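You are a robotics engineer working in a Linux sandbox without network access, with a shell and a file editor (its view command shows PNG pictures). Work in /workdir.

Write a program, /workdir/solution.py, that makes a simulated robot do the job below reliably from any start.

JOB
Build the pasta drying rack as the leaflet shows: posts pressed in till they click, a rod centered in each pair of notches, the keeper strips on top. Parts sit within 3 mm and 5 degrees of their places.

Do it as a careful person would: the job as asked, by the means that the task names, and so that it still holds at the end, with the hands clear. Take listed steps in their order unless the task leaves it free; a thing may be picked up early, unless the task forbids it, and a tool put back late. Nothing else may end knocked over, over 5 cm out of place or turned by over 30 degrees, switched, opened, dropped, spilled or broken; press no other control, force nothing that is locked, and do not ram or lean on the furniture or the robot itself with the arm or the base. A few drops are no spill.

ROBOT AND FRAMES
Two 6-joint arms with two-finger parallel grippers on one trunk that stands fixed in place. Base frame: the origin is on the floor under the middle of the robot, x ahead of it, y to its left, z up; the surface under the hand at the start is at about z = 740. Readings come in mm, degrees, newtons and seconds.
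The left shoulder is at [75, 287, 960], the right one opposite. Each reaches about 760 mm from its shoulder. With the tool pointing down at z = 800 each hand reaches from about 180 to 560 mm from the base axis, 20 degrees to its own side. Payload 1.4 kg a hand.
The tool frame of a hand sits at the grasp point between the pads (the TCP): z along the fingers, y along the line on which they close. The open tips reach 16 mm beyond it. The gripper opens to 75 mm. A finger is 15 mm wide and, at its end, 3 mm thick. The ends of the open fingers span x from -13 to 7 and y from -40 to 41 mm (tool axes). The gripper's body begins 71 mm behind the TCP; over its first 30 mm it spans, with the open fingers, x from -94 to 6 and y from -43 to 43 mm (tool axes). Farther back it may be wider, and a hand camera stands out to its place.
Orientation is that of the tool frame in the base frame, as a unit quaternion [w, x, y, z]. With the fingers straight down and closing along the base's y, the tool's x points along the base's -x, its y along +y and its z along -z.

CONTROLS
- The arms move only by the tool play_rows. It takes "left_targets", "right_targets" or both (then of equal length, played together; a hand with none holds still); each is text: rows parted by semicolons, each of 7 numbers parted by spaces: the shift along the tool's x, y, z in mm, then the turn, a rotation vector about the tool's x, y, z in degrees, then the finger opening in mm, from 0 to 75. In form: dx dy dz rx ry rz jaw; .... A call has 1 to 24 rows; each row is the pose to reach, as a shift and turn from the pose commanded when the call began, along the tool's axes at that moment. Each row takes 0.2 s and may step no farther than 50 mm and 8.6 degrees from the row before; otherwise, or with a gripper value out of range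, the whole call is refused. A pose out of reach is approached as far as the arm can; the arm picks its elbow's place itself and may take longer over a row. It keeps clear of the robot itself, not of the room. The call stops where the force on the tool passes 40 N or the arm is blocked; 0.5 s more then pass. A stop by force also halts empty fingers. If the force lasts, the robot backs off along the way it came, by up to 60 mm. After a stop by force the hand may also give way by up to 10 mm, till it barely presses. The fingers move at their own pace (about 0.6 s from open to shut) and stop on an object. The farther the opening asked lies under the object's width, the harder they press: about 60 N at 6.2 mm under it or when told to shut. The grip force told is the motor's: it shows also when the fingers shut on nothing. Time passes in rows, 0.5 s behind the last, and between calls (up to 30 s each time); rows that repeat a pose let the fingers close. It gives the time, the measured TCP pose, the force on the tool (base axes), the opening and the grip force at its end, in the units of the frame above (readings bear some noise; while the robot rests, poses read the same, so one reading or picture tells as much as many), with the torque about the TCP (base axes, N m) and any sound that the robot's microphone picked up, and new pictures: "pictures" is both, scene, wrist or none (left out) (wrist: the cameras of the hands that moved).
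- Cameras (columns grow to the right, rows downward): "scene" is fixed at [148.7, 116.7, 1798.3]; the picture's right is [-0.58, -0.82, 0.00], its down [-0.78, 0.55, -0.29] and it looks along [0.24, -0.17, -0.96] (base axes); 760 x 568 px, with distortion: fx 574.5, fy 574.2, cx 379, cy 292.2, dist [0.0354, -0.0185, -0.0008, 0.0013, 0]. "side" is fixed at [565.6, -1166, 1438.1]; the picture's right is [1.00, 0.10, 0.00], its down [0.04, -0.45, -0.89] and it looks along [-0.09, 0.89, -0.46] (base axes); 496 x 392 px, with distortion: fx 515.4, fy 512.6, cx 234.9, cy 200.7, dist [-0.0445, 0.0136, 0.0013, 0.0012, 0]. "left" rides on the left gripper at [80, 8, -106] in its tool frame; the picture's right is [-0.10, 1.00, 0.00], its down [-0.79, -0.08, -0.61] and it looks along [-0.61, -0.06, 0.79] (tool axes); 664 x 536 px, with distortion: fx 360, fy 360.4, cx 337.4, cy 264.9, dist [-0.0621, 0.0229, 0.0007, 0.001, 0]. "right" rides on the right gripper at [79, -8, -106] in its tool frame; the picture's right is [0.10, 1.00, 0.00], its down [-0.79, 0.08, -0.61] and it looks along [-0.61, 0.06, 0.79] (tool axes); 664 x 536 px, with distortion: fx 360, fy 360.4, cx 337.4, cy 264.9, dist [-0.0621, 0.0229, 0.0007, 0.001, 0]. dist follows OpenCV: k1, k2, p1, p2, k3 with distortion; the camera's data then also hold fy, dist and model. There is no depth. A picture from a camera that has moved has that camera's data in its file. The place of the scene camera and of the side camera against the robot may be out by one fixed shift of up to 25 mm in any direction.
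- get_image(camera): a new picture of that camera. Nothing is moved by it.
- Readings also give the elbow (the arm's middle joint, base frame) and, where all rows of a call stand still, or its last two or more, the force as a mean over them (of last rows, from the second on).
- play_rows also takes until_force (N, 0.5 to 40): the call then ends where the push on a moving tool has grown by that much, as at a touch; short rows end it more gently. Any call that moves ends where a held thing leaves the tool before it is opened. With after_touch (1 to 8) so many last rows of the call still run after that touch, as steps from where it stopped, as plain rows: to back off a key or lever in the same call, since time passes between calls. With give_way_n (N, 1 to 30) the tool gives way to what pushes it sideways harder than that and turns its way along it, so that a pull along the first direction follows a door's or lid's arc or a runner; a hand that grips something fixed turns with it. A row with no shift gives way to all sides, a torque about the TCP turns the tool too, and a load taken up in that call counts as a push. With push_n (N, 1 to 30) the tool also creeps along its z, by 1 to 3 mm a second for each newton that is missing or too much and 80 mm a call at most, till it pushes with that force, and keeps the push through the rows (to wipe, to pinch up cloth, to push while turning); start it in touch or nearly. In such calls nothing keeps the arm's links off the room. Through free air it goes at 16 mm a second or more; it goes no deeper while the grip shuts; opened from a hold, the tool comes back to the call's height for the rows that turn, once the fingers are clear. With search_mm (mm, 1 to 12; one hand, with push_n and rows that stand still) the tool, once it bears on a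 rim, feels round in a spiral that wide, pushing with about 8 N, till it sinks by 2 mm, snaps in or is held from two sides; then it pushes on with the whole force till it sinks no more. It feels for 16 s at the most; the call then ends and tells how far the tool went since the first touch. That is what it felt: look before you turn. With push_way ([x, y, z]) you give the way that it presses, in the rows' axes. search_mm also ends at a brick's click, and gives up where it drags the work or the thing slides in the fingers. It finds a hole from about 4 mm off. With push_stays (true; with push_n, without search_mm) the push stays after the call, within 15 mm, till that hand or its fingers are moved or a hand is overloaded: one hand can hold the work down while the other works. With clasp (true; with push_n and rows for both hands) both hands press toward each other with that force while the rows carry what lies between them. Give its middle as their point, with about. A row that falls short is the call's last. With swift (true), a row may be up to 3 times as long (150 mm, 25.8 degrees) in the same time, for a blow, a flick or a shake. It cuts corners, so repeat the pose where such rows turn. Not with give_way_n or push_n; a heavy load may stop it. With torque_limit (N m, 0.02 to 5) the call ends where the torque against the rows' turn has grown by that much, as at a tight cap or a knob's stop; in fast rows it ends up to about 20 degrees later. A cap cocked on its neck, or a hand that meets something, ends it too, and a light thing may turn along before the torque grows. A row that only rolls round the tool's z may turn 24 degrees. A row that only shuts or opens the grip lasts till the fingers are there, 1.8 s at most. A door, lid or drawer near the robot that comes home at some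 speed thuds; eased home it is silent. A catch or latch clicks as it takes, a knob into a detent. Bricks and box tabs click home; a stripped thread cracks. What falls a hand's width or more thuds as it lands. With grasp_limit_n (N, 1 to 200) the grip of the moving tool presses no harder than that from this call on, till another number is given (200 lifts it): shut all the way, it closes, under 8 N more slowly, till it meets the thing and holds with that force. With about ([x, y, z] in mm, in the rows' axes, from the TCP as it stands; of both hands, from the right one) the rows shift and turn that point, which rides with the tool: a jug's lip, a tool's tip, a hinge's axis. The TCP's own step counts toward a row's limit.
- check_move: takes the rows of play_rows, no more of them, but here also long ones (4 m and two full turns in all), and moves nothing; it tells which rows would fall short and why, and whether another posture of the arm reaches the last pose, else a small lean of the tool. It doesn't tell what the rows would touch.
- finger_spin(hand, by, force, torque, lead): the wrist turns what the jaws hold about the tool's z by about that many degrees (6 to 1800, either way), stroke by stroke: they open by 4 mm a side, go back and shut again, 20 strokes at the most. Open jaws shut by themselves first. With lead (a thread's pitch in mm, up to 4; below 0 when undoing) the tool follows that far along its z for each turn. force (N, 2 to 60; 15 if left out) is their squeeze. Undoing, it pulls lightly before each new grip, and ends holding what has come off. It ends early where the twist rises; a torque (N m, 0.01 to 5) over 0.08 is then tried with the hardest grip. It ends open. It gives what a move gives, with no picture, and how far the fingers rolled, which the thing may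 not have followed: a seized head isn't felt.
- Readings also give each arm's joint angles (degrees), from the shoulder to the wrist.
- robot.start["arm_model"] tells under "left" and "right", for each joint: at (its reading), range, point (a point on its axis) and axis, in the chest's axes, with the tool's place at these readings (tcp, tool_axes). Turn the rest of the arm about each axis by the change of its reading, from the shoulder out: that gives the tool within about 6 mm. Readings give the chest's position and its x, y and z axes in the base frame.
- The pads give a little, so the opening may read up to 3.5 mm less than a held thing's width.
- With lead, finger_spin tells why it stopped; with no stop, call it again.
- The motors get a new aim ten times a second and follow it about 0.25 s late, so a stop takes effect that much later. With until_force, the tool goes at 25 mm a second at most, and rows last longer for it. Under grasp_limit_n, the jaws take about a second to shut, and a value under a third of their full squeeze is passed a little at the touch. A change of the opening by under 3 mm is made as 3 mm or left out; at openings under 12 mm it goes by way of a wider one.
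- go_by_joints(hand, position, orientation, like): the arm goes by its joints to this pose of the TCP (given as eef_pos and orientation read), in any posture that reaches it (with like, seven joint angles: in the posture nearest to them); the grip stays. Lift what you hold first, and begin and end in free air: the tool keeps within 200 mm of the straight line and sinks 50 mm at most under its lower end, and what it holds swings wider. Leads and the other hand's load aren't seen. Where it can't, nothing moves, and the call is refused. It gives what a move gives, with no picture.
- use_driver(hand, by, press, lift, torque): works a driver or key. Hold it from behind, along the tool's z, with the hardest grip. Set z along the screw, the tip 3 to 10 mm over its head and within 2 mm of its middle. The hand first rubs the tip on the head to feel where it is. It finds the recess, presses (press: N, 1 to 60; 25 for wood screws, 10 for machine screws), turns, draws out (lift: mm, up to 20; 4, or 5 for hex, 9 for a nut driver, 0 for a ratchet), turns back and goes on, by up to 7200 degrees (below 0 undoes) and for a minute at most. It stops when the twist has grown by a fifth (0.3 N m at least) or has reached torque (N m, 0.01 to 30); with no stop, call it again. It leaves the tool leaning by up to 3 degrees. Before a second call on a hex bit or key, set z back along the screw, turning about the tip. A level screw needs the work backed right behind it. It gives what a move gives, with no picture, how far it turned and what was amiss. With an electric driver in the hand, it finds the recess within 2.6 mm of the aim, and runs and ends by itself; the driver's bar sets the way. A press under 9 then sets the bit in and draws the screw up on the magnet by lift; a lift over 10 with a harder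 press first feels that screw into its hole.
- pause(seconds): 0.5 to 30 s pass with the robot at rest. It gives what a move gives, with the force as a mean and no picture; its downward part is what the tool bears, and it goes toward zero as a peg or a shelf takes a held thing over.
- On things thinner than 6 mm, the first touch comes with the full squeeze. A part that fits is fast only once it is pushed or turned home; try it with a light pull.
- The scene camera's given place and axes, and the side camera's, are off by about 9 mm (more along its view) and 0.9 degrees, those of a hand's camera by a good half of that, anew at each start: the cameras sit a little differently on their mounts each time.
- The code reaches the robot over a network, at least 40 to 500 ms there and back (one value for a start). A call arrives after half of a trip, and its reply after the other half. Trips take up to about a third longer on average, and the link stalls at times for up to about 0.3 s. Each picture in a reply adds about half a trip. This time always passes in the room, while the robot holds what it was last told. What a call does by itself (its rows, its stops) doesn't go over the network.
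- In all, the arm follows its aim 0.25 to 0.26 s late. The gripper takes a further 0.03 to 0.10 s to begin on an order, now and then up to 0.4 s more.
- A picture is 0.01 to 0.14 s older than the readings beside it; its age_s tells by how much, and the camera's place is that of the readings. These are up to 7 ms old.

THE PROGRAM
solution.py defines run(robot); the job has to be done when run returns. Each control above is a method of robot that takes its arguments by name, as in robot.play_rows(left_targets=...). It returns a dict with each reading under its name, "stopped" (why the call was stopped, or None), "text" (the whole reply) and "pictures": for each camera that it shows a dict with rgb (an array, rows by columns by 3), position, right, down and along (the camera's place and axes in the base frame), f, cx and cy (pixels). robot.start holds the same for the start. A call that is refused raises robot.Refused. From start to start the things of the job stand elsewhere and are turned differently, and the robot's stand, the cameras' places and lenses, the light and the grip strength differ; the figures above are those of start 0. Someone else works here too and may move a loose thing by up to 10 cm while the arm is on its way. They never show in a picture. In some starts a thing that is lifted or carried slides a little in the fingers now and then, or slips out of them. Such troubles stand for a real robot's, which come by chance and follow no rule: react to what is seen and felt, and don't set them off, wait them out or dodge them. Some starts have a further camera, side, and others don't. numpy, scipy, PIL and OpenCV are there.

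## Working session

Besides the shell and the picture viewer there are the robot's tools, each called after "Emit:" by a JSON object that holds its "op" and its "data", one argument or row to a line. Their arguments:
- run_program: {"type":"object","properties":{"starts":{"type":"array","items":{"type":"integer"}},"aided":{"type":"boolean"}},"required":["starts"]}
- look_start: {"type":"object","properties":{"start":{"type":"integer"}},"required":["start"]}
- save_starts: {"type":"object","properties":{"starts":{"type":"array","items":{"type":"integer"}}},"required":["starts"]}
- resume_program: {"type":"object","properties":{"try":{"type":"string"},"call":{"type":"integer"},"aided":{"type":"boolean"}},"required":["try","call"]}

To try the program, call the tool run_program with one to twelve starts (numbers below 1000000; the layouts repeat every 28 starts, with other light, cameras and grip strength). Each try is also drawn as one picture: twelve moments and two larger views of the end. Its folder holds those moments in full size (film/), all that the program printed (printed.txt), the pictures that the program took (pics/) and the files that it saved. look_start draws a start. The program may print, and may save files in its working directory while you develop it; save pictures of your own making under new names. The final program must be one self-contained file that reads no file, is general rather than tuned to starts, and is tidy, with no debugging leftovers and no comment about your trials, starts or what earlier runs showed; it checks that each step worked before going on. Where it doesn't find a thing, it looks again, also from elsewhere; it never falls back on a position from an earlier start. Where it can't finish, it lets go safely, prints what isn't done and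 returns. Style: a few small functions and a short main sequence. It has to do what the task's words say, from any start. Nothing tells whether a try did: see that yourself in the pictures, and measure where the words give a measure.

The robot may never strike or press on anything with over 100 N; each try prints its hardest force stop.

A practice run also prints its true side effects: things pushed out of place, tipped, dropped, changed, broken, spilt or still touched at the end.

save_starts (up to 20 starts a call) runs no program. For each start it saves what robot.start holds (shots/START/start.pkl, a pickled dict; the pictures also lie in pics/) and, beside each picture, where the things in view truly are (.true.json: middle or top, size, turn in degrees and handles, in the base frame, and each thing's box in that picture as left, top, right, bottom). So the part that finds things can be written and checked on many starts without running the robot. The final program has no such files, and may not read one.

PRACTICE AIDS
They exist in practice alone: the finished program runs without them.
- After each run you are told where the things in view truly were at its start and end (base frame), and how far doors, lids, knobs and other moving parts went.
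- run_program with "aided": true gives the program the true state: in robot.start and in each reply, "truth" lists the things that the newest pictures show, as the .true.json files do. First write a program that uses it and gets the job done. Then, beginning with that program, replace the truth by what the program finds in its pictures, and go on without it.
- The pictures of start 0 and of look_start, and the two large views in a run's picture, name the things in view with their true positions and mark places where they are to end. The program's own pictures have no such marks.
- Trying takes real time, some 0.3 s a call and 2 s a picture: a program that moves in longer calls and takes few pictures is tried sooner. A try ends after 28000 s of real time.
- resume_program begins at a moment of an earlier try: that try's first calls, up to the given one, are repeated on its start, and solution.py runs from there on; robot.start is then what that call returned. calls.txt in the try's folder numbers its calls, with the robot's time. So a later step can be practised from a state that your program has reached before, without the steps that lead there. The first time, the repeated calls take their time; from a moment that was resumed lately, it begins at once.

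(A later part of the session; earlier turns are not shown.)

```bash
cd /workdir; cat src/h_looking.py src/b_shapes.py
```

```text
# ---------------------------------------------------------------- looking

NUDGE = np.array([1, 1, 0, 0, 0, .3])       # how a thing that stands on the table may shift


def viewpoints(arm, target, distances):
    """Random postures in which the hand's camera has the target in the middle above the fingers."""
    n = 4000
    heading, down, roll = RANDOM.uniform((-180, 15, -180), (180, 90, 180), (n, 3)).T
    tools = np.tile(np.eye(4), (n, 1, 1))
    sight = Rotation.from_euler('ZYZ', np.c_[heading, 90 + down, roll], degrees=True)
    tools[:, :3, :3] = (sight * Rotation.from_euler('y', 16, degrees=True)).as_matrix()
    eyes = target - sight.apply(Z) * RANDOM.uniform(*distances, (n, 1))
    tools[:, :3, 3] = eyes - tools[:, :3, :3] @ arm.camera.local[:3, 3]
    postures = arm.posture(tools)
    return postures[leeway(postures) > 10]


def watch(world, arm, points, others=(), distances=(180, 450), anew=0):
    """Bring the arm to where its camera sees the points, well clear of these postures of the other arm.

    With anew, the posture differs by at least that much from the present one.
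    """
    other, solids, parts = world.other(arm), world.solids(), [part for part in world.parts if part.known]
    busy = other.all_balls(others) if len(others) else other.all_balls()
    postures = np.r_[[arm.joints], viewpoints(arm, points.mean(0), distances)]
    cameras = arm.shoulder.local @ link_poses(postures)[6] @ arm.camera.local
    local = apply(inv(cameras), points)
    right, down = np.moveaxis(local[..., :2] / np.maximum(local[..., 2:], 1), -1, 0)
    framed = (np.abs(right) < .82) & (down > -.68) & (down < np.maximum(-.17, np.abs(right) - .55))
    way = norm((postures - arm.joints) * STRIDE, axis=1)
    costs = norm(local, axis=2).mean(1) / 100 + way / 150 + .7 * (way > 0) + strain(postures) / 3 + 20 * (way < anew)
    best, least = None, np.inf
    for k in np.argsort(costs + 12 * (1 - framed.mean(1)))[:1500]:
        if costs[k] + 12 * (1 - framed[k].mean()) < least and world.clearance(arm, postures[k], solids, 75, partner=busy)[0] > 30:
            seen = framed[k] & in_sight(points, cameras[k, :3, 3], busy, parts)
            if costs[k] + 12 * (1 - seen.mean()) < least:
                best, least = k, costs[k] + 12 * (1 - seen.mean())
    print('  watch', arm.name, best, round(least, 1))  # DEV
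    if best != 0:
        goal = arm.rest if best is None else postures[best]
        if world.clearance(arm, goal)[0] < 10:
            world.travel(other, other.rest)
        arm.opening = arm.opening if arm.held else 75
        world.travel(arm, goal)


def sunken(world, part):
    """Whether the part is thought to lie within something else, as when it is taken for its neighbour."""
    return (gaps(apply(part.pose(), part.shape.balls()[:, :3]), world.solids([part])) < 2).mean() > .3


def refit(views, part, hypotheses, about, plenty):
    """Fit the pictures under each hypothesis till that share of the edges shows, and keep the one in which most do.

    A hypothesis is a change of the part's pose, and doubt to add to it and to the base. Tells whether the part shows, and the rack;
    where one picture shows them plainly, less is asked of the others.
    """
    world = views[0].world
    parts, before, outcomes = world.known(), world.estimate.saved(), []
    groups = np.array([[other is part, other is not part and world.base in (other, other.parent)] for other in parts])

    def fit():
        due, seen = np.stack([(tally * [1, enough]).T @ groups for tally, enough in (view.fit(parts) for view in views)], 1)
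        return due.sum(0), seen.sum(0), (seen >= np.maximum(.8 * due, 30)).any(0)

    for k, (change, doubt, nudge) in enumerate(hypotheses):
        world.estimate.restore(before)
        part.local = part.local @ change
        part.blur(doubt, about)
        world.base.blur(nudge * NUDGE)
        due, seen, plain = fit()
        if part is not world.base and realign(part, views):
            print('  realigned', max(realign.last, key=realign.last.get), round(max(realign.last.values()) - realign.last[0]))  # DEV
            due, seen, plain = fit()
        print('  refit', k, part.kind, due.round(), seen.round(), plain)  # DEV
        merit = seen.sum() - 8 * k - 1000 * sunken(world, part)
        outcomes.append((merit, seen >= np.where(plain, .4, .6) * due - 10, world.estimate.saved()))
        if (seen >= plenty * due - 10).all():
            break
    _, shown, best = max(outcomes, key=lambda outcome: outcome[0])
    world.estimate.restore(best)
    return shown


def confirm(world, part, cameras, doubt, about=np.zeros(3)):
    """Whether pictures show the part and the rack where they are thought to be, if need be after allowing for more doubt."""
    views = [world.view(name) for name in cameras]
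    hypotheses = [(np.eye(4), np.multiply(doubt, times), nudge) for times, nudge in ((0, 0), (1, 0), (1, 5), (3, 12))]
    shown, stands = refit(views, part, hypotheses, about, .78)
    if not stands:
        world.base.lose()
    elif shown and 'scene' in cameras:
        world.overviews[1:] = world.overviews[1:][-15:] + [views[cameras.index('scene')].picture['rgb']]
    return shown


def free_arm(world, place):
    arm = world.arms['left' if place[1] > 0 else 'right']
    return world.other(arm) if arm.held else arm


def examine(overview, part):
    """Look closely whether a part lies where the picture from above has it, and which way round."""
    world, points = overview.world, apply(part.pose(), part.shape.balls()[:, :3])
    arm = free_arm(world, points.mean(0))
    watch(world, arm, points[::len(points) // 6], distances=(200, 400), anew=20)
    view = world.view(arm.name)
    hypotheses = [(turn, [12, 12, 12, 6, 5, 3], 0) for turn in ATTITUDES[part.kind]] * 2
    middle = part.shape.balls()[:, :3].mean(0)
    shown = refit([overview, view], part, [(np.eye(4), 0, 0)] if part.parent else hypotheses, middle, 2)[0]
    due, seen = view.fit([part], 2)[0][0]
    print('  examined', part.kind, shown, round(due), round(seen), part.pose()[:3, 3], part.pose()[:3, 0], part.pose()[:3, 2])  # DEV
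    return shown and seen >= max(.6 * due - 5, 20) and not sunken(world, part)


def rest(world):
    for arm in sorted(world.arms.values(), key=lambda arm: -arm.pose()[2, 3]):
        if np.abs(arm.joints - arm.rest).max() > 5:
            world.travel(arm, arm.rest)


def scan(world, view, vet=None):
    """Correct the estimate by a picture, and look in it for all that is missing; tells whether the picture fitted."""
    fitted = bool(world.known()) and view.fit(world.known(), .7)[1]
    for kind in ('base', 'holder', 'post', 'rail', 'strip', 'rod'):
        all(part.known or find(view, part, vet) for part in world.of_kind(kind))
    return fitted


def search(world, near):
    """Look for all that is missing, from above and then from close by, beginning near this place."""
    rest(world)
    scan(world, world.view('scene'), examine)
    spots = itertools.product(*[np.linspace(low + 70, high - 150, n) for low, high, n in zip(*world.table, (3, 6))])
    for spot in sorted(spots, key=lambda spot: norm(spot - near[:2]))[:12]:
        if world.known() == world.parts:
            break
        arm = free_arm(world, spot)
        watch(world, arm, np.r_[spot, TABLE + 30] + 130 * np.array([Y, -Y, X / 3, -X / 3]), distances=(300, 450), anew=20)
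        scan(world, world.view(arm.name))


def review(world):
    """Look from above whether the loose things still lie where they did, and find those that do not."""
    rest(world)
    parts, overview = world.known(), world.view('scene')
    for part, (due, seen) in zip(parts, overview.fit(parts)[0]):
        if seen < .55 * due - 10 and part.seat is None and part.parent not in world.arms.values():
            print('  gone?', part.kind, round(due), round(seen))  # DEV
            if part.kind not in SEATS or part.parent and not part.parent.known or not examine(overview, part):
                part.lose()
    missing = [part for part in world.parts if not part.known]
    if missing:
        search(world, missing[0].pose()[:3, 3])


def calibrate(world, arm, middle):
    """Learn an arm's errors from five views that agree. Two views that do not fit cast doubt on those before them."""
    fitted = []
    for x, y in ((-60, 60), (-60, 130), (-150, 0), (0, 280), (-60, 200)) * 3:
        watch(world, arm, middle[None] + (x, y * arm.side, 35), distances=(230, 380), anew=70)
        fitted.append(scan(world, world.view(arm.name)))
        print('  calibrate', fitted, arm.errors[:6])  # DEV
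        if sum(fitted) == 5:
            break
        if fitted.count(False) == 2:
            world.estimate.forget(np.r_[arm.index, arm.shoulder.index, arm.camera.index])
            fitted = []
    world.travel(arm, arm.rest)


def survey(world):
    """Move the arms aside, find everything, and learn the arms' errors from views of it."""
    world.fixtures['unseen'] = np.eye(4), (170, -1500, 0), (1500, 1500, TABLE + 265)
    for arm in world.arms.values():
        world.follow({arm: [arm.joints - [0, 22, 0, 0, 0, 0]]})
    rest(world)
    overview = world.view('scene')
    world.overviews.append(overview.picture['rgb'])
    scan(world, overview)
    find_fixtures(overview)
    if all(part.known for part in [world.base, *world.of_kind('post')]):
        del world.fixtures['unseen']
    middle = world.base.pose()[:3, 3] if world.base.known else np.r_[world.table.mean(0), TABLE]
    for arm in world.arms.values():
        calibrate(world, arm, middle)
    find_fixtures(overview)
    if world.known() != world.parts:
        search(world, middle - 300 * X)
    world.fixtures.pop('unseen', None)
    rods, T = cradle(world)
    for x in (-75, 75) if rods else ():
        world.fixtures['batten', x] = T, (x - 12, -165, -CRADLE), (x + 12, 165, -4)


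# ---------------------------------------------------------------- models of the things

TABLE = 740                 # height of the table top
SPAN, GAUGE = 160, 62       # the posts' places along and across the base
DECK = 26.7                 # top of the base over the table
TENON, BARREL, PIN = 16, 190, 42
HOLDER = 24                 # height of the block that the posts come in
CRADLE = 18                 # height of the rods' middles as they come
PITCH = 32                  # from notch to notch
UP = turned(0, -90, 0)      # stands a thing on its end
RAIL_LEVEL = DECK + BARREL
SEATS = {'post': [shifted(x, y, DECK) @ UP for y in (GAUGE, -GAUGE) for x in (SPAN, -SPAN)],
         'rail': [shifted(0, y, RAIL_LEVEL + 11) for y in (-GAUGE, GAUGE)],
         'rod': [pose((PITCH * k, 0, RAIL_LEVEL + 16), 90 * Z) for k in range(-4, 5)],
         'strip': [shifted(0, y, RAIL_LEVEL + 28) for y in (-GAUGE, GAUGE)]}
OUTLINE, CREASE, HOLE, GLOSSY = range(4)    # sorts of edges; glossy: the outline of dark wood, which may look grey


class Shape:
    """Edges for fitting to pictures, and solids that hide and obstruct. The long axis is x."""

    def __init__(self, kind):
        self.kind = kind
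        self.edges = np.zeros((0, 13))      # point, tangent, normals of the two faces, sort
        self.rings = np.zeros((0, 3))       # round bodies: x, radius, slope
        self.solids = np.zeros((0, 7))      # low corner, high corner, round or not

    def line(self, a, b, face, other, margin=1.5):
        a, way = np.array(a, float), np.subtract(b, a)
        steps = np.linspace(margin, norm(way) - margin, max(2, int(norm(way) / (2 if norm(way) < 30 else 4))))
        self.edges = np.r_[self.edges, [[*(a + s * unit(way)), *unit(way), *face, *other, OUTLINE] for s in steps]]

    def circle(self, middle, radius, face, sort):
        for angle in range(0, 360, 15):
            out = apply(pose(turn=face * angle), Y)
            side = -out if sort == HOLE else out
            self.edges = np.r_[self.edges, [[*(middle + radius * out), *np.cross(face, out), *face, *side, sort]]]

    def solid(self, low, high, round_=False):
        self.solids = np.r_[self.solids, [[*low, *high, round_]]]
        return self

    def box(self, low, high):
        ends, axes = np.array([low, high], float), np.eye(3)
        for i, u, v in itertools.product(range(3), (0, 1), (0, 1)):
            j, k = (i + 1) % 3, (i + 2) % 3
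            corner = axes[j] * ends[u] + axes[k] * ends[v]
            self.line(*(corner + axes[i] * ends), axes[j] * (2 * u - 1), axes[k] * (2 * v - 1))
        return self.solid(low, high)

    def barrel(self, x0, x1, r0, r1=None):
        r1, n = r1 or r0, max(2, int((x1 - x0) / 3))
        f = (np.arange(n) + .5) / n
        self.rings = np.r_[self.rings, np.c_[x0 + f * (x1 - x0), r0 + f * (r1 - r0), np.full(n, (r1 - r0) / (x1 - x0))]]
        return self.solid((x0, -min(r0, r1), -min(r0, r1)), (x1, min(r0, r1), min(r0, r1)), True)

    def balls(self):
        if self.kind == 'post':
            return np.r_[beads((6 - TENON, 0, 0), (BARREL + PIN - 6, 0, 0), 6), beads((8, 0, 0), (BARREL - 8, 0, 0), 12)]
        length, width = self.solids[:, 3:5].max(0)
        return beads((width - length, 0, 0), (length - width, 0, 0), width + 1)

    def seen_from(self, eye):
        """Points, tangents, outward directions and sorts of the edges that face the eye."""
        at, tangent, face, other = np.split(self.edges[:, :12], 4, 1)
        sort, view = self.edges[:, 12].astype(int), unit(eye - at)
        a, b = (view * face).sum(1), (view * other).sum(1)
        out = np.where((sort == HOLE)[:, None], other, face + other)
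        sort = np.where((sort == OUTLINE) & (np.minimum(a, b) > .02), CREASE, sort)
        keep = np.choose(sort, [np.maximum(a, b) > .1, np.minimum(a, b) > .1, a > .2])
        sort[(sort == OUTLINE) & (self.kind == 'strip')] = GLOSSY
        found = [(at[keep], tangent[keep], out[keep], sort[keep])]
        x, radius, slope = self.rings.T
        for sign in (-1, 1):
            graze = np.arccos(np.clip((radius + slope * (eye[0] - x)) / norm(eye[1:]), -1, 1))
            angle = np.arctan2(eye[2], eye[1]) + sign * graze
            out = np.c_[0 * x, np.cos(angle), np.sin(angle)]
            found.append((out * radius[:, None] + np.outer(x, X), X + out * slope[:, None], out, np.full(len(x), OUTLINE)))
        return [np.concatenate(column) for column in zip(*found)]

    def hides(self, points, eye):
        way = eye - points
        way[np.abs(way) < 1e-6] = 1e-6
        hidden = np.zeros(len(points), bool)
        for *corners, round_ in self.solids:
            a, b = (np.add(corners[:3], .4) - points) / way, (np.add(corners[3:], -.4) - points) / way
            enter, leave = np.minimum(a, b).max(1), np.maximum(a, b).min(1)
            if round_:
                square = (way[:, 1:] ** 2).sum(1)
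                middle = -(points[:, 1:] * way[:, 1:]).sum(1) / square
                half = middle ** 2 - ((points[:, 1:] ** 2).sum(1) - (corners[5] - .4) ** 2) / square
                half = np.sign(half) * np.sqrt(np.abs(half))
                enter, leave = np.maximum(enter, middle - half), np.minimum(leave, middle + half)
            hidden |= (leave > enter) & (leave > 0) & (enter < 1)
        return hidden


def base_shape():
    shape = Shape('base').box((-180, -85, 3), (180, 85, DECK))
    for x, y in itertools.product((-SPAN, SPAN), (-GAUGE, GAUGE)):
        shape.circle(np.array([x, y, DECK]), 6.25, Z, HOLE)
    return shape


def post_shape():
    shape = Shape('post').barrel(-TENON, 0, 6).barrel(0, BARREL, 11)
    shape.barrel(BARREL, BARREL + PIN - 6, 6).barrel(BARREL + PIN - 6, BARREL + PIN, 6, 3.5)
    for x, radius, face in ((-TENON, 6, -X), (0, 11, -X), (BARREL, 11, X), (BARREL + PIN, 3.5, X)):
        shape.circle(x * X, radius, face, OUTLINE)
    return shape


def rail_shape():
    shape = Shape('rail').solid((-180, -11, -11), (180, 11, -1))
    cuts = [-180] + [PITCH * k + e * 6.5 for k in range(-4, 5) for e in (-1, 1)] + [180]
    for a, b in zip(cuts[::2], cuts[1::2]):
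        shape.solid((a, -11, -1), (b, 11, 11))
    for e in (-1, 1):
        shape.line((-180, 11 * e, -11), (180, 11 * e, -11), -Z, e * Y)
        for f in (-1, 1):
            shape.line((180 * e, -11, 11 * f), (180 * e, 11, 11 * f), f * Z, e * X)
            shape.line((180 * e, 11 * f, -11), (180 * e, 11 * f, 11), e * X, f * Y)
            shape.circle(np.array([SPAN * e, 0, 11 * f]), 6.55, f * Z, HOLE)
        for k, (a, b) in enumerate(zip(cuts, cuts[1:])):
            shape.line((a, 11 * e, (11, -1)[k % 2]), (b, 11 * e, (11, -1)[k % 2]), Z, e * Y, 3)
            for x, face in ((a, X), (b, -X)) if k % 2 else ():
                shape.line((x, 11 * e, -1), (x, 11 * e, 9), face, e * Y)
    return shape


def rod_shape():
    shape = Shape('rod').barrel(-110, 110, 6)
    for face in (-X, X):
        shape.circle(110 * face, 6, face, OUTLINE)
    return shape


def strip_shape():
    shape = Shape('strip').box((-180, -11, -6), (180, 11, 6))
    for x, face in itertools.product((-SPAN, SPAN), (-Z, Z)):
        shape.circle(x * X + 6 * face, 6.5, face, HOLE)
    return shape


def holder_shape():
    return Shape('holder').box((-135, -35, 0), (135, 35, HOLDER))


PLATE = Shape('plate').solid((-200, -425, 797), (163, 425, 856))     # the arms stand on it


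def beads(a, b, radius, last_radius=None):
    """Balls (x, y, z, radius) in a row from a to b."""
    ends = np.array([[*a, radius], [*b, last_radius or radius]], float)
    return np.linspace(*ends, int(norm(np.subtract(b, a)) / ends[:, 3].mean() / 1.1) + 2)


# The robot's body as balls: on the links by their numbers, on the hand, and on a finger, whose pad is at y = 0.
LINK_BALLS = [(1, beads((0, 0, 155), (0, 0, 264), 45)),
              (2, beads((20, 0, 45), (245, 0, 60), 42, 38)),
              (3, beads((74, 0, 0), (74, 0, 60), 39))]
FIRST_OF_WRIST, FIRST_OF_HAND = np.cumsum([len(balls) for _, balls in LINK_BALLS])[1:]
HAND_BALLS = np.concatenate([beads((-44, 0, -170), (-44, 0, -110), 33),
                             *[beads((x, -32, -86), (x, 32, -86), 19) for x in (-79, -56, -32, -9)],
                             beads((-10, 0, -125), (70, 0, -115), 12), [[85, 0, -113, 24], [-78, 0, -108, 20]]])
FINGER_BALLS = np.concatenate([beads((3, 1, 13.5), (3, 2, -4), 2.5, 3.5), beads((-5, 1, 13.5), (-12, 2, -4), 2.5, 3.5),
                               beads((1, 3, -10), (-3, 12, -64), 5, 13), beads((-13, 3, -10), (-74, 12, -66), 5, 13),
                               beads((-16, 5, -28), (-38, 12, -64), 8, 13)])
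FINGER_CORNERS = np.array([(x, y, z) for xs, ys, z in (((-7, 6), (0, 3), 16), ((-85, 7), (0, 21), -71))
                           for x in xs for y in ys])
```

```bash
cd /workdir; cat src/c_estimate.py; cat src/a_geometry.py
```

```text
# ---------------------------------------------------------------- the estimate

class Estimate:
    """An extended Kalman filter. Its members own the unknowns, it keeps their covariance."""

    def __init__(self):
        self.covariance, self.first_doubt, self.members = np.zeros((0, 0)), np.zeros(0), []

    def add(self, member, doubt):
        n = len(self.covariance)
        self.members.append(member)
        self.covariance, self.first_doubt = np.pad(self.covariance, (0, len(doubt))), np.r_[self.first_doubt, doubt]
        index = np.arange(n, n + len(doubt))
        self.forget(index)
        return index

    def forget(self, index):
        self.fade(index, 0, self.first_doubt[index])

    def fade(self, index, keep, doubt):
        """Keep that share of what is known of these unknowns, and add doubt."""
        self.covariance[index] *= keep
        self.covariance[:, index] *= keep
        self.covariance[index, index] += np.square(doubt) + 1e-8

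    def correct(self, change):
        for member in self.members:
            member.correct(change[member.index])

    def saved(self):
        return self.covariance.copy(), [dict(vars(member)) for member in self.members]

    def restore(self, saved):
        self.covariance = saved[0].copy()
        for member, state in zip(self.members, saved[1]):
            vars(member).update(state)


class Frame:
    """A pose with six unknowns (shift and turn in its own axes), riding on its parent."""

    def __init__(self, estimate, local, doubt, parent=None):
        self.estimate, self.local, self.parent = estimate, local, parent
        self.index = estimate.add(self, np.broadcast_to(doubt, 6))

    def pose(self):
        return self.parent.pose() @ self.local if self.parent else self.local

    def put(self, T, doubt, parent=None):
        self.local, self.parent = inv(parent.pose()) @ T if parent else T, parent
        self.estimate.fade(self.index, 0, doubt)

    def blur(self, doubt, about=np.zeros(3)):
        """Allow for a shift, and a turn about this point, that may have happened unseen."""
        G = np.block([[np.eye(3), np.radians(np.cross(np.eye(3), about))], [np.zeros((3, 3)), np.eye(3)]]) * doubt
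        self.estimate.covariance[np.ix_(self.index, self.index)] += G @ G.T

    def correct(self, change):
        self.local = self.local @ pose(change[:3], change[3:])

    def slopes(self, points, ways):
        """How far points that ride on this frame go along these ways, for each unknown."""
        T = self.pose()
        J = self.parent.slopes(points, ways) if self.parent else np.zeros((len(points), len(self.estimate.covariance)))
        J[:, self.index] += np.c_[ways @ T[:3, :3], np.radians(np.cross(points - T[:3, 3], ways)) @ T[:3, :3]]
        return J


class Part(Frame):
    def __init__(self, estimate, shape):
        super().__init__(estimate, turned(0, 0, 90), 0)
        self.shape, self.kind = shape, shape.kind
        self.known = False      # whether the pose can be trusted
        self.seat = None        # the place in the rack that it fills
        self.clicked = False
        self.fallen = False
        self.setbacks = 0       # failed tries at taking hold of it; they call for another grasp or another part

    def astray(self):
        """For one that is missing: whether it is a bar that has been seen before, and so may lie in any way."""
        return self.kind in SEATS and self.pose()[2, 3] > 0

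    def roll(self):
        """The quarter turns, in degrees, by which a rail lies off its proper face, or did when it was picked up."""
        up = -self.local[2] if isinstance(self.parent, Arm) else self.pose()[2]
        return 90 * round(np.degrees(np.arctan2(up[1], up[2])) / 90) * (self.kind == 'rail')

    def lose(self):
        self.put(self.pose(), 0, None if isinstance(self.parent, Arm) else self.parent)
        self.known = False


class Arm:
    """An arm's readings and commands, and the unknown errors between its readings and its true joints."""
    SLACK = .05
    PLAY = np.array([.15, .06, .02, .02, .04, .03])         # half of each joint's backlash

    def __init__(self, estimate, name, start):
        self.estimate, self.name, self.side = estimate, name, 1 if name == 'left' else -1
        self.root = shifted(60, 300 * self.side, 960)
        self.shoulder = Frame(estimate, self.root, [9, 9, 9, .5, .5, .5])
        doubt = np.r_[1, 1.3, 1.3, 3, 3, 2,                  # zero points
                      0, .25, .2, .25, .2, .1,               # sag
                      .05, .03, .03, .03, .04, .04,          # backlash
                      [self.SLACK] * 6]                      # the rest, anew in each posture
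        self.errors, self.index = np.r_[np.zeros(12), -self.PLAY, np.zeros(6)], estimate.add(self, doubt)
        self.flank = np.zeros(6)        # where the motors stand in their backlash, from -1 to 1
        self.drag = np.ones(6)          # the joints' friction, against what is usual
        self.start_afresh()
        self.q, self.command, self.held = None, None, None
        self.read(start)
        self.opening, self.parked = 75, self.out_of_view(start['pictures']['scene']['position'])
        mount = inv(self.root @ link_poses(self.q)[6]) @ camera_pose(start['pictures'][name])
        self.camera = Frame(estimate, mount, [4, 4, 4, .4, .4, .4], self)

    @property
    def rest(self):
        """The posture drawn back from over the table; less so with a part in the hand."""
        return np.array([40 * self.side, -35, 15, 60, 0, 0.]) if self.held else self.parked

    def out_of_view(self, eye):
        """The folded posture that hides least of the table from this eye."""
        table = np.array(list(itertools.product(range(170, 660, 20), range(-560, 661, 20), [TABLE])))
        postures = [np.array([swing * self.side, -45, 33, 60, 0, 0.]) for swing in (45, 55, 65, 75, 85)]
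        return max(postures, key=lambda posture: in_sight(table, eye, self.all_balls(posture), []).sum())

    def read(self, reply):
        angles = np.delete(reply[self.name + '_joint angles'], 2) - [0, 0, 90, 0, 90, 0]
        q = angles * [-self.side, 1, 1, 1, self.side, -self.side]
        miss = reply[self.name + '_eef_pos'] - (self.root @ link_poses(q)[6])[:3, 3]
        J = np.radians(jacobian(q))
        q = q + J.T @ np.linalg.solve(J @ J.T + 3 * np.eye(3), miss)
        if self.q is not None:
            keep = np.exp(-np.abs(q - self.q).max() / 15)
            self.errors[18:] *= keep
            self.estimate.fade(self.index[18:], keep, self.SLACK * np.sqrt(1 - keep ** 2))
            pull = (joint_angles(inv(self.root) @ self.command) - q) / self.friction(q) if self.command is not None else 0
            slight = np.abs(q - self.q) < 2 * self.PLAY + .1
            self.flank = np.clip(np.where(slight, self.flank + (q - self.q) / self.PLAY, 1.3 * pull), -1, 1)
        self.q, self.width = q, reply[self.name + '_gripper_width']
        self.force = np.array(reply.get(self.name + '_mean force', reply[self.name + '_contact_force']))  # DEV
        self.basis = self.error_basis(q, self.flank)
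        self.correct(0)

    @staticmethod
    def error_basis(q, flank):
        weight = -jacobian(q, HAND_MIDDLE)[2] / [1, 400, 300, 120, 60, 20]
        return np.c_[np.eye(6), np.diag(weight), np.diag(flank), np.eye(6)]

    def friction(self, q):
        """By how much each joint trails its command; it grows with the load."""
        levers = np.abs(jacobian(q, HAND_MIDDLE)[2])
        return self.drag * ([.24, .01, .26, .54, .37, .37] + levers * [0, .0022, .0008, .0006, .0045, 0])

    def learn(self, target, way):
        """Make up in later commands for what a move to these true angles, turning this way, has missed."""
        miss = np.clip(np.nan_to_num(target - self.joints), -.8, .8) * np.abs(way)
        self.lessons = self.lessons + np.abs(way)
        self.bias = self.bias + miss * np.maximum(.3, 1 / (self.lessons + 1))
        self.drag = np.clip(self.drag + .05 * way * miss / self.friction(self.q), .7, 1.4)

    def start_afresh(self):
        """Forget what holds only in this posture and under this load."""
        self.bias, self.lessons = np.zeros(6), np.zeros(6)

    def correct(self, change):
        self.errors = self.errors + change
        self.joints = self.q + self.basis @ self.errors
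        self.links = link_poses(self.joints)

    def pose(self):
        return self.shoulder.local @ self.links[6]

    def slopes(self, points, ways):
        J = self.shoulder.slopes(points, ways)
        for k, (T, (_, axis)) in enumerate(zip(self.shoulder.local @ self.links, LINKS)):
            J[:, self.index] += np.outer(np.radians(np.cross(points - T[:3, 3], ways) @ T[:3, axis]), self.basis[k])
        return J

    def posture(self, T):
        """True joint angles that bring the tool to T."""
        return joint_angles(inv(self.shoulder.local) @ T)

    def order(self, joints, way):
        """What to command for these true angles, reached turning this way; where the way is 0, the joint is left slack."""
        return joints - self.error_basis(joints, way) @ self.errors + way * (self.friction(joints) + way * self.bias)

    @staticmethod
    def yielding(joints, force, point=(0, 0, 0)):
        """By how much the soft joints give way when a point on the tool bears down with this force."""
        return -force * jacobian(joints, point)[..., 2, :] / STIFFNESS

    def balls(self, joints=None, opening=None, root=None):
        """Middles (postures, balls, 3) and radii of the balls that make up the arm; the hand's come last."""
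        root = self.shoulder.local if root is None else root
        links = root @ link_poses(np.atleast_2d(self.joints if joints is None else joints))
        finger = FINGER_BALLS + [0, (self.width if opening is None else opening) / 2, 0, 0]
        groups = LINK_BALLS + [(6, np.r_[HAND_BALLS, finger, finger * [1, -1, 1, 1]])]
        return (np.concatenate([apply(links[k], balls[:, :3]) for k, balls in groups], 1),
                np.concatenate([balls[:, 3] for _, balls in groups]))

    def bulk(self, postures, opening=None, cargo=True):
        """The same for the arm together with what it holds."""
        middles, radii = self.balls(postures, opening or max(self.width, self.opening))
        if cargo and self.held:
            balls = self.held.shape.balls()
            carried = self.shoulder.local @ link_poses(postures)[6] @ self.held.local
            middles, radii = np.concatenate([middles, apply(carried, balls[:, :3])], 1), np.r_[radii, balls[:, 3]]
        return middles, radii

    def all_balls(self, joints=None):
        """Rows of x, y, z and radius."""
        middles, radii = self.balls(joints)
        return np.c_[middles.reshape(-1, 3), np.tile(radii, len(middles))]


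# ---------------------------------------------------------------- pictures

TEAL = np.array([.605, 1, .97])


def camera_pose(picture):
    T = shifted(*picture['position'])
    T[:3, :3] = Rotation.from_matrix(np.c_[picture['right'], picture['down'], picture['along']]).as_matrix()
    return T


def project(picture, camera, points):
    local = apply(inv(camera), points)
    x, y = np.clip(local[:, :2] / np.maximum(local[:, 2:], 1e-3), -3, 3).T
    k1, k2, p1, p2 = picture.get('dist', np.zeros(4))[:4]
    r2 = x * x + y * y
    gain = 1 + k1 * np.minimum(r2, 2.5) + k2 * np.minimum(r2, 2.5) ** 2
    return np.c_[picture['cx'] + picture['f'] * (x * gain + 2 * p1 * x * y + p2 * (r2 + 2 * x * x)),
                 picture['cy'] + picture.get('fy', picture['f']) * (y * gain + p1 * (r2 + 2 * y * y) + 2 * p2 * x * y)]
"""Builds the pasta drying rack: posts, rails, rods, keeper strips.

One estimate holds the poses of all parts and the errors of both arms and all cameras. Every
picture refines it, by fitting the edges of the parts' models. One hand carries a part while the
other looks on. A step that fails raises Trouble; the robot then looks where things are and tries
again. The main sequence is at the end. Units: mm, degrees, newtons.
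"""
import copy
import itertools
from collections import namedtuple

import cv2
import numpy as np
from numpy.linalg import LinAlgError, inv, norm
from scipy.spatial.distance import cdist
from scipy.spatial.transform import Rotation

X, Y, Z = np.eye(3)
RANDOM = np.random.default_rng(0)


class Trouble(Exception):
    """A step did not work out."""


# ---------------------------------------------------------------- geometry

def pose(at=(0, 0, 0), turn=(0, 0, 0)):
    T = np.eye(4)
    T[:3, :3], T[:3, 3] = Rotation.from_rotvec(np.array(turn, float), degrees=True).as_matrix(), at
    return T


def turned(*turn):
    return pose(turn=turn)


def shifted(*at):
    return pose(at)


def turn_of(T):
    return Rotation.from_matrix(T[:3, :3]).as_rotvec(degrees=True)


def offset(A, B):
    """Shift and turn from pose A to pose B, in A's axes."""
    D = inv(A) @ B
    return np.r_[D[:3, 3], turn_of(D)]


def apply(T, points):
    return np.asarray(points) @ np.swapaxes(T[..., :3, :3], -1, -2) + (T[..., None, :3, 3] if T.ndim > 2 else T[:3, 3])


def unit(v):
    return v / np.maximum(norm(v, axis=-1, keepdims=True), 1e-9)


def ramp(x, low, high):
    return np.clip((x - low) / (high - low), 0, 1)


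def between(A, B, n):
    """n poses on the straight way from A to B, ending at B."""
    d = offset(A, B)
    return np.array([A @ pose(d[:3] * f, d[3:] * f) for f in np.arange(1, n + 1) / n])


# ---------------------------------------------------------------- the arm's links

LINKS = [((0, 0, 0), 2), ((20, 0, 0), 1), ((0, 0, 264), 1), ((245, 0, 60), 1), ((74, 0, 0), 2), ((0, 0, 0), 0)]
TOOL = pose((166.3, 0, -44), (0, 90, 0))
HAND_MIDDLE = -35, 0, -110
JOINT_LOW = np.array([-110, -88, -62, -88, -88, -118])
JOINT_HIGH = np.array([110, 118, 85, 88, 88, 118])


def link_poses(q):
    """Poses of the six links and the tool, seen from the shoulder, for one or many postures."""
    q = np.radians(q)
    T, out = np.eye(4), []
    for k, (at, axis) in enumerate(LINKS):
        i, j = (axis + 1) % 3, (axis + 2) % 3
        L = np.tile(np.eye(4), q.shape[:-1] + (1, 1))
        L[..., :3, 3] = at
        L[..., i, i] = L[..., j, j] = np.cos(q[..., k])
        L[..., j, i], L[..., i, j] = np.sin(q[..., k]), -np.sin(q[..., k])
        T = T @ L
        out.append(T)
    return np.array(out + [T @ TOOL])


def joint_angles(T):
    """Postures for one or many tool poses, seen from the shoulder; nan beyond the arm's length."""
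    x, z = T[..., :3, 0], T[..., :3, 2]
    wrist = T[..., :3, 3] - 44 * x - 166.3 * z
    swing = np.arctan2(wrist[..., 1], wrist[..., 0])
    ahead = np.stack([np.cos(swing), np.sin(swing), 0 * swing], -1)
    left = np.cross(Z, ahead)
    yaw = np.arcsin(np.clip((z * left).sum(-1), -1, 1))
    pitch = np.arctan2(-z[..., 2], (z * ahead).sum(-1))
    r = (wrist * ahead).sum(-1) - 20 - 74 * np.cos(pitch)
    h = wrist[..., 2] + 74 * np.sin(pitch)
    d, upper, fore = np.hypot(r, h), 264, np.hypot(245, 60)
    with np.errstate(invalid='ignore'):
        lift = np.pi / 2 - np.arctan2(h, r) - np.arccos((upper ** 2 + d ** 2 - fore ** 2) / (2 * upper * d))
        bend = np.pi / 2 + np.arctan2(60, 245) - np.arccos((upper ** 2 + fore ** 2 - d ** 2) / (2 * upper * fore))
    up = ahead * np.sin(pitch)[..., None] + Z * np.cos(pitch)[..., None]
    roll = np.arctan2((T[..., :3, 1] * up).sum(-1), -(x * up).sum(-1))
    return np.degrees(np.stack([swing, lift, bend, pitch - lift - bend, yaw, roll], -1))


def leeway(q):
    """Degrees left to the nearest joint limit."""
    return np.nan_to_num(np.minimum(q - JOINT_LOW, JOINT_HIGH - q), nan=-90).min(-1)


def jacobian(q, point=(0, 0, 0)):
    """How far a point, given in the tool's axes, goes for each joint's turn (mm per rad)."""
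    links = link_poses(q)
    point = (links[6] @ [*point, 1])[..., :3]
    return np.stack([np.cross(T[..., :3, axis], point - T[..., :3, 3]) for T, (_, axis) in zip(links, LINKS)], -1)
```

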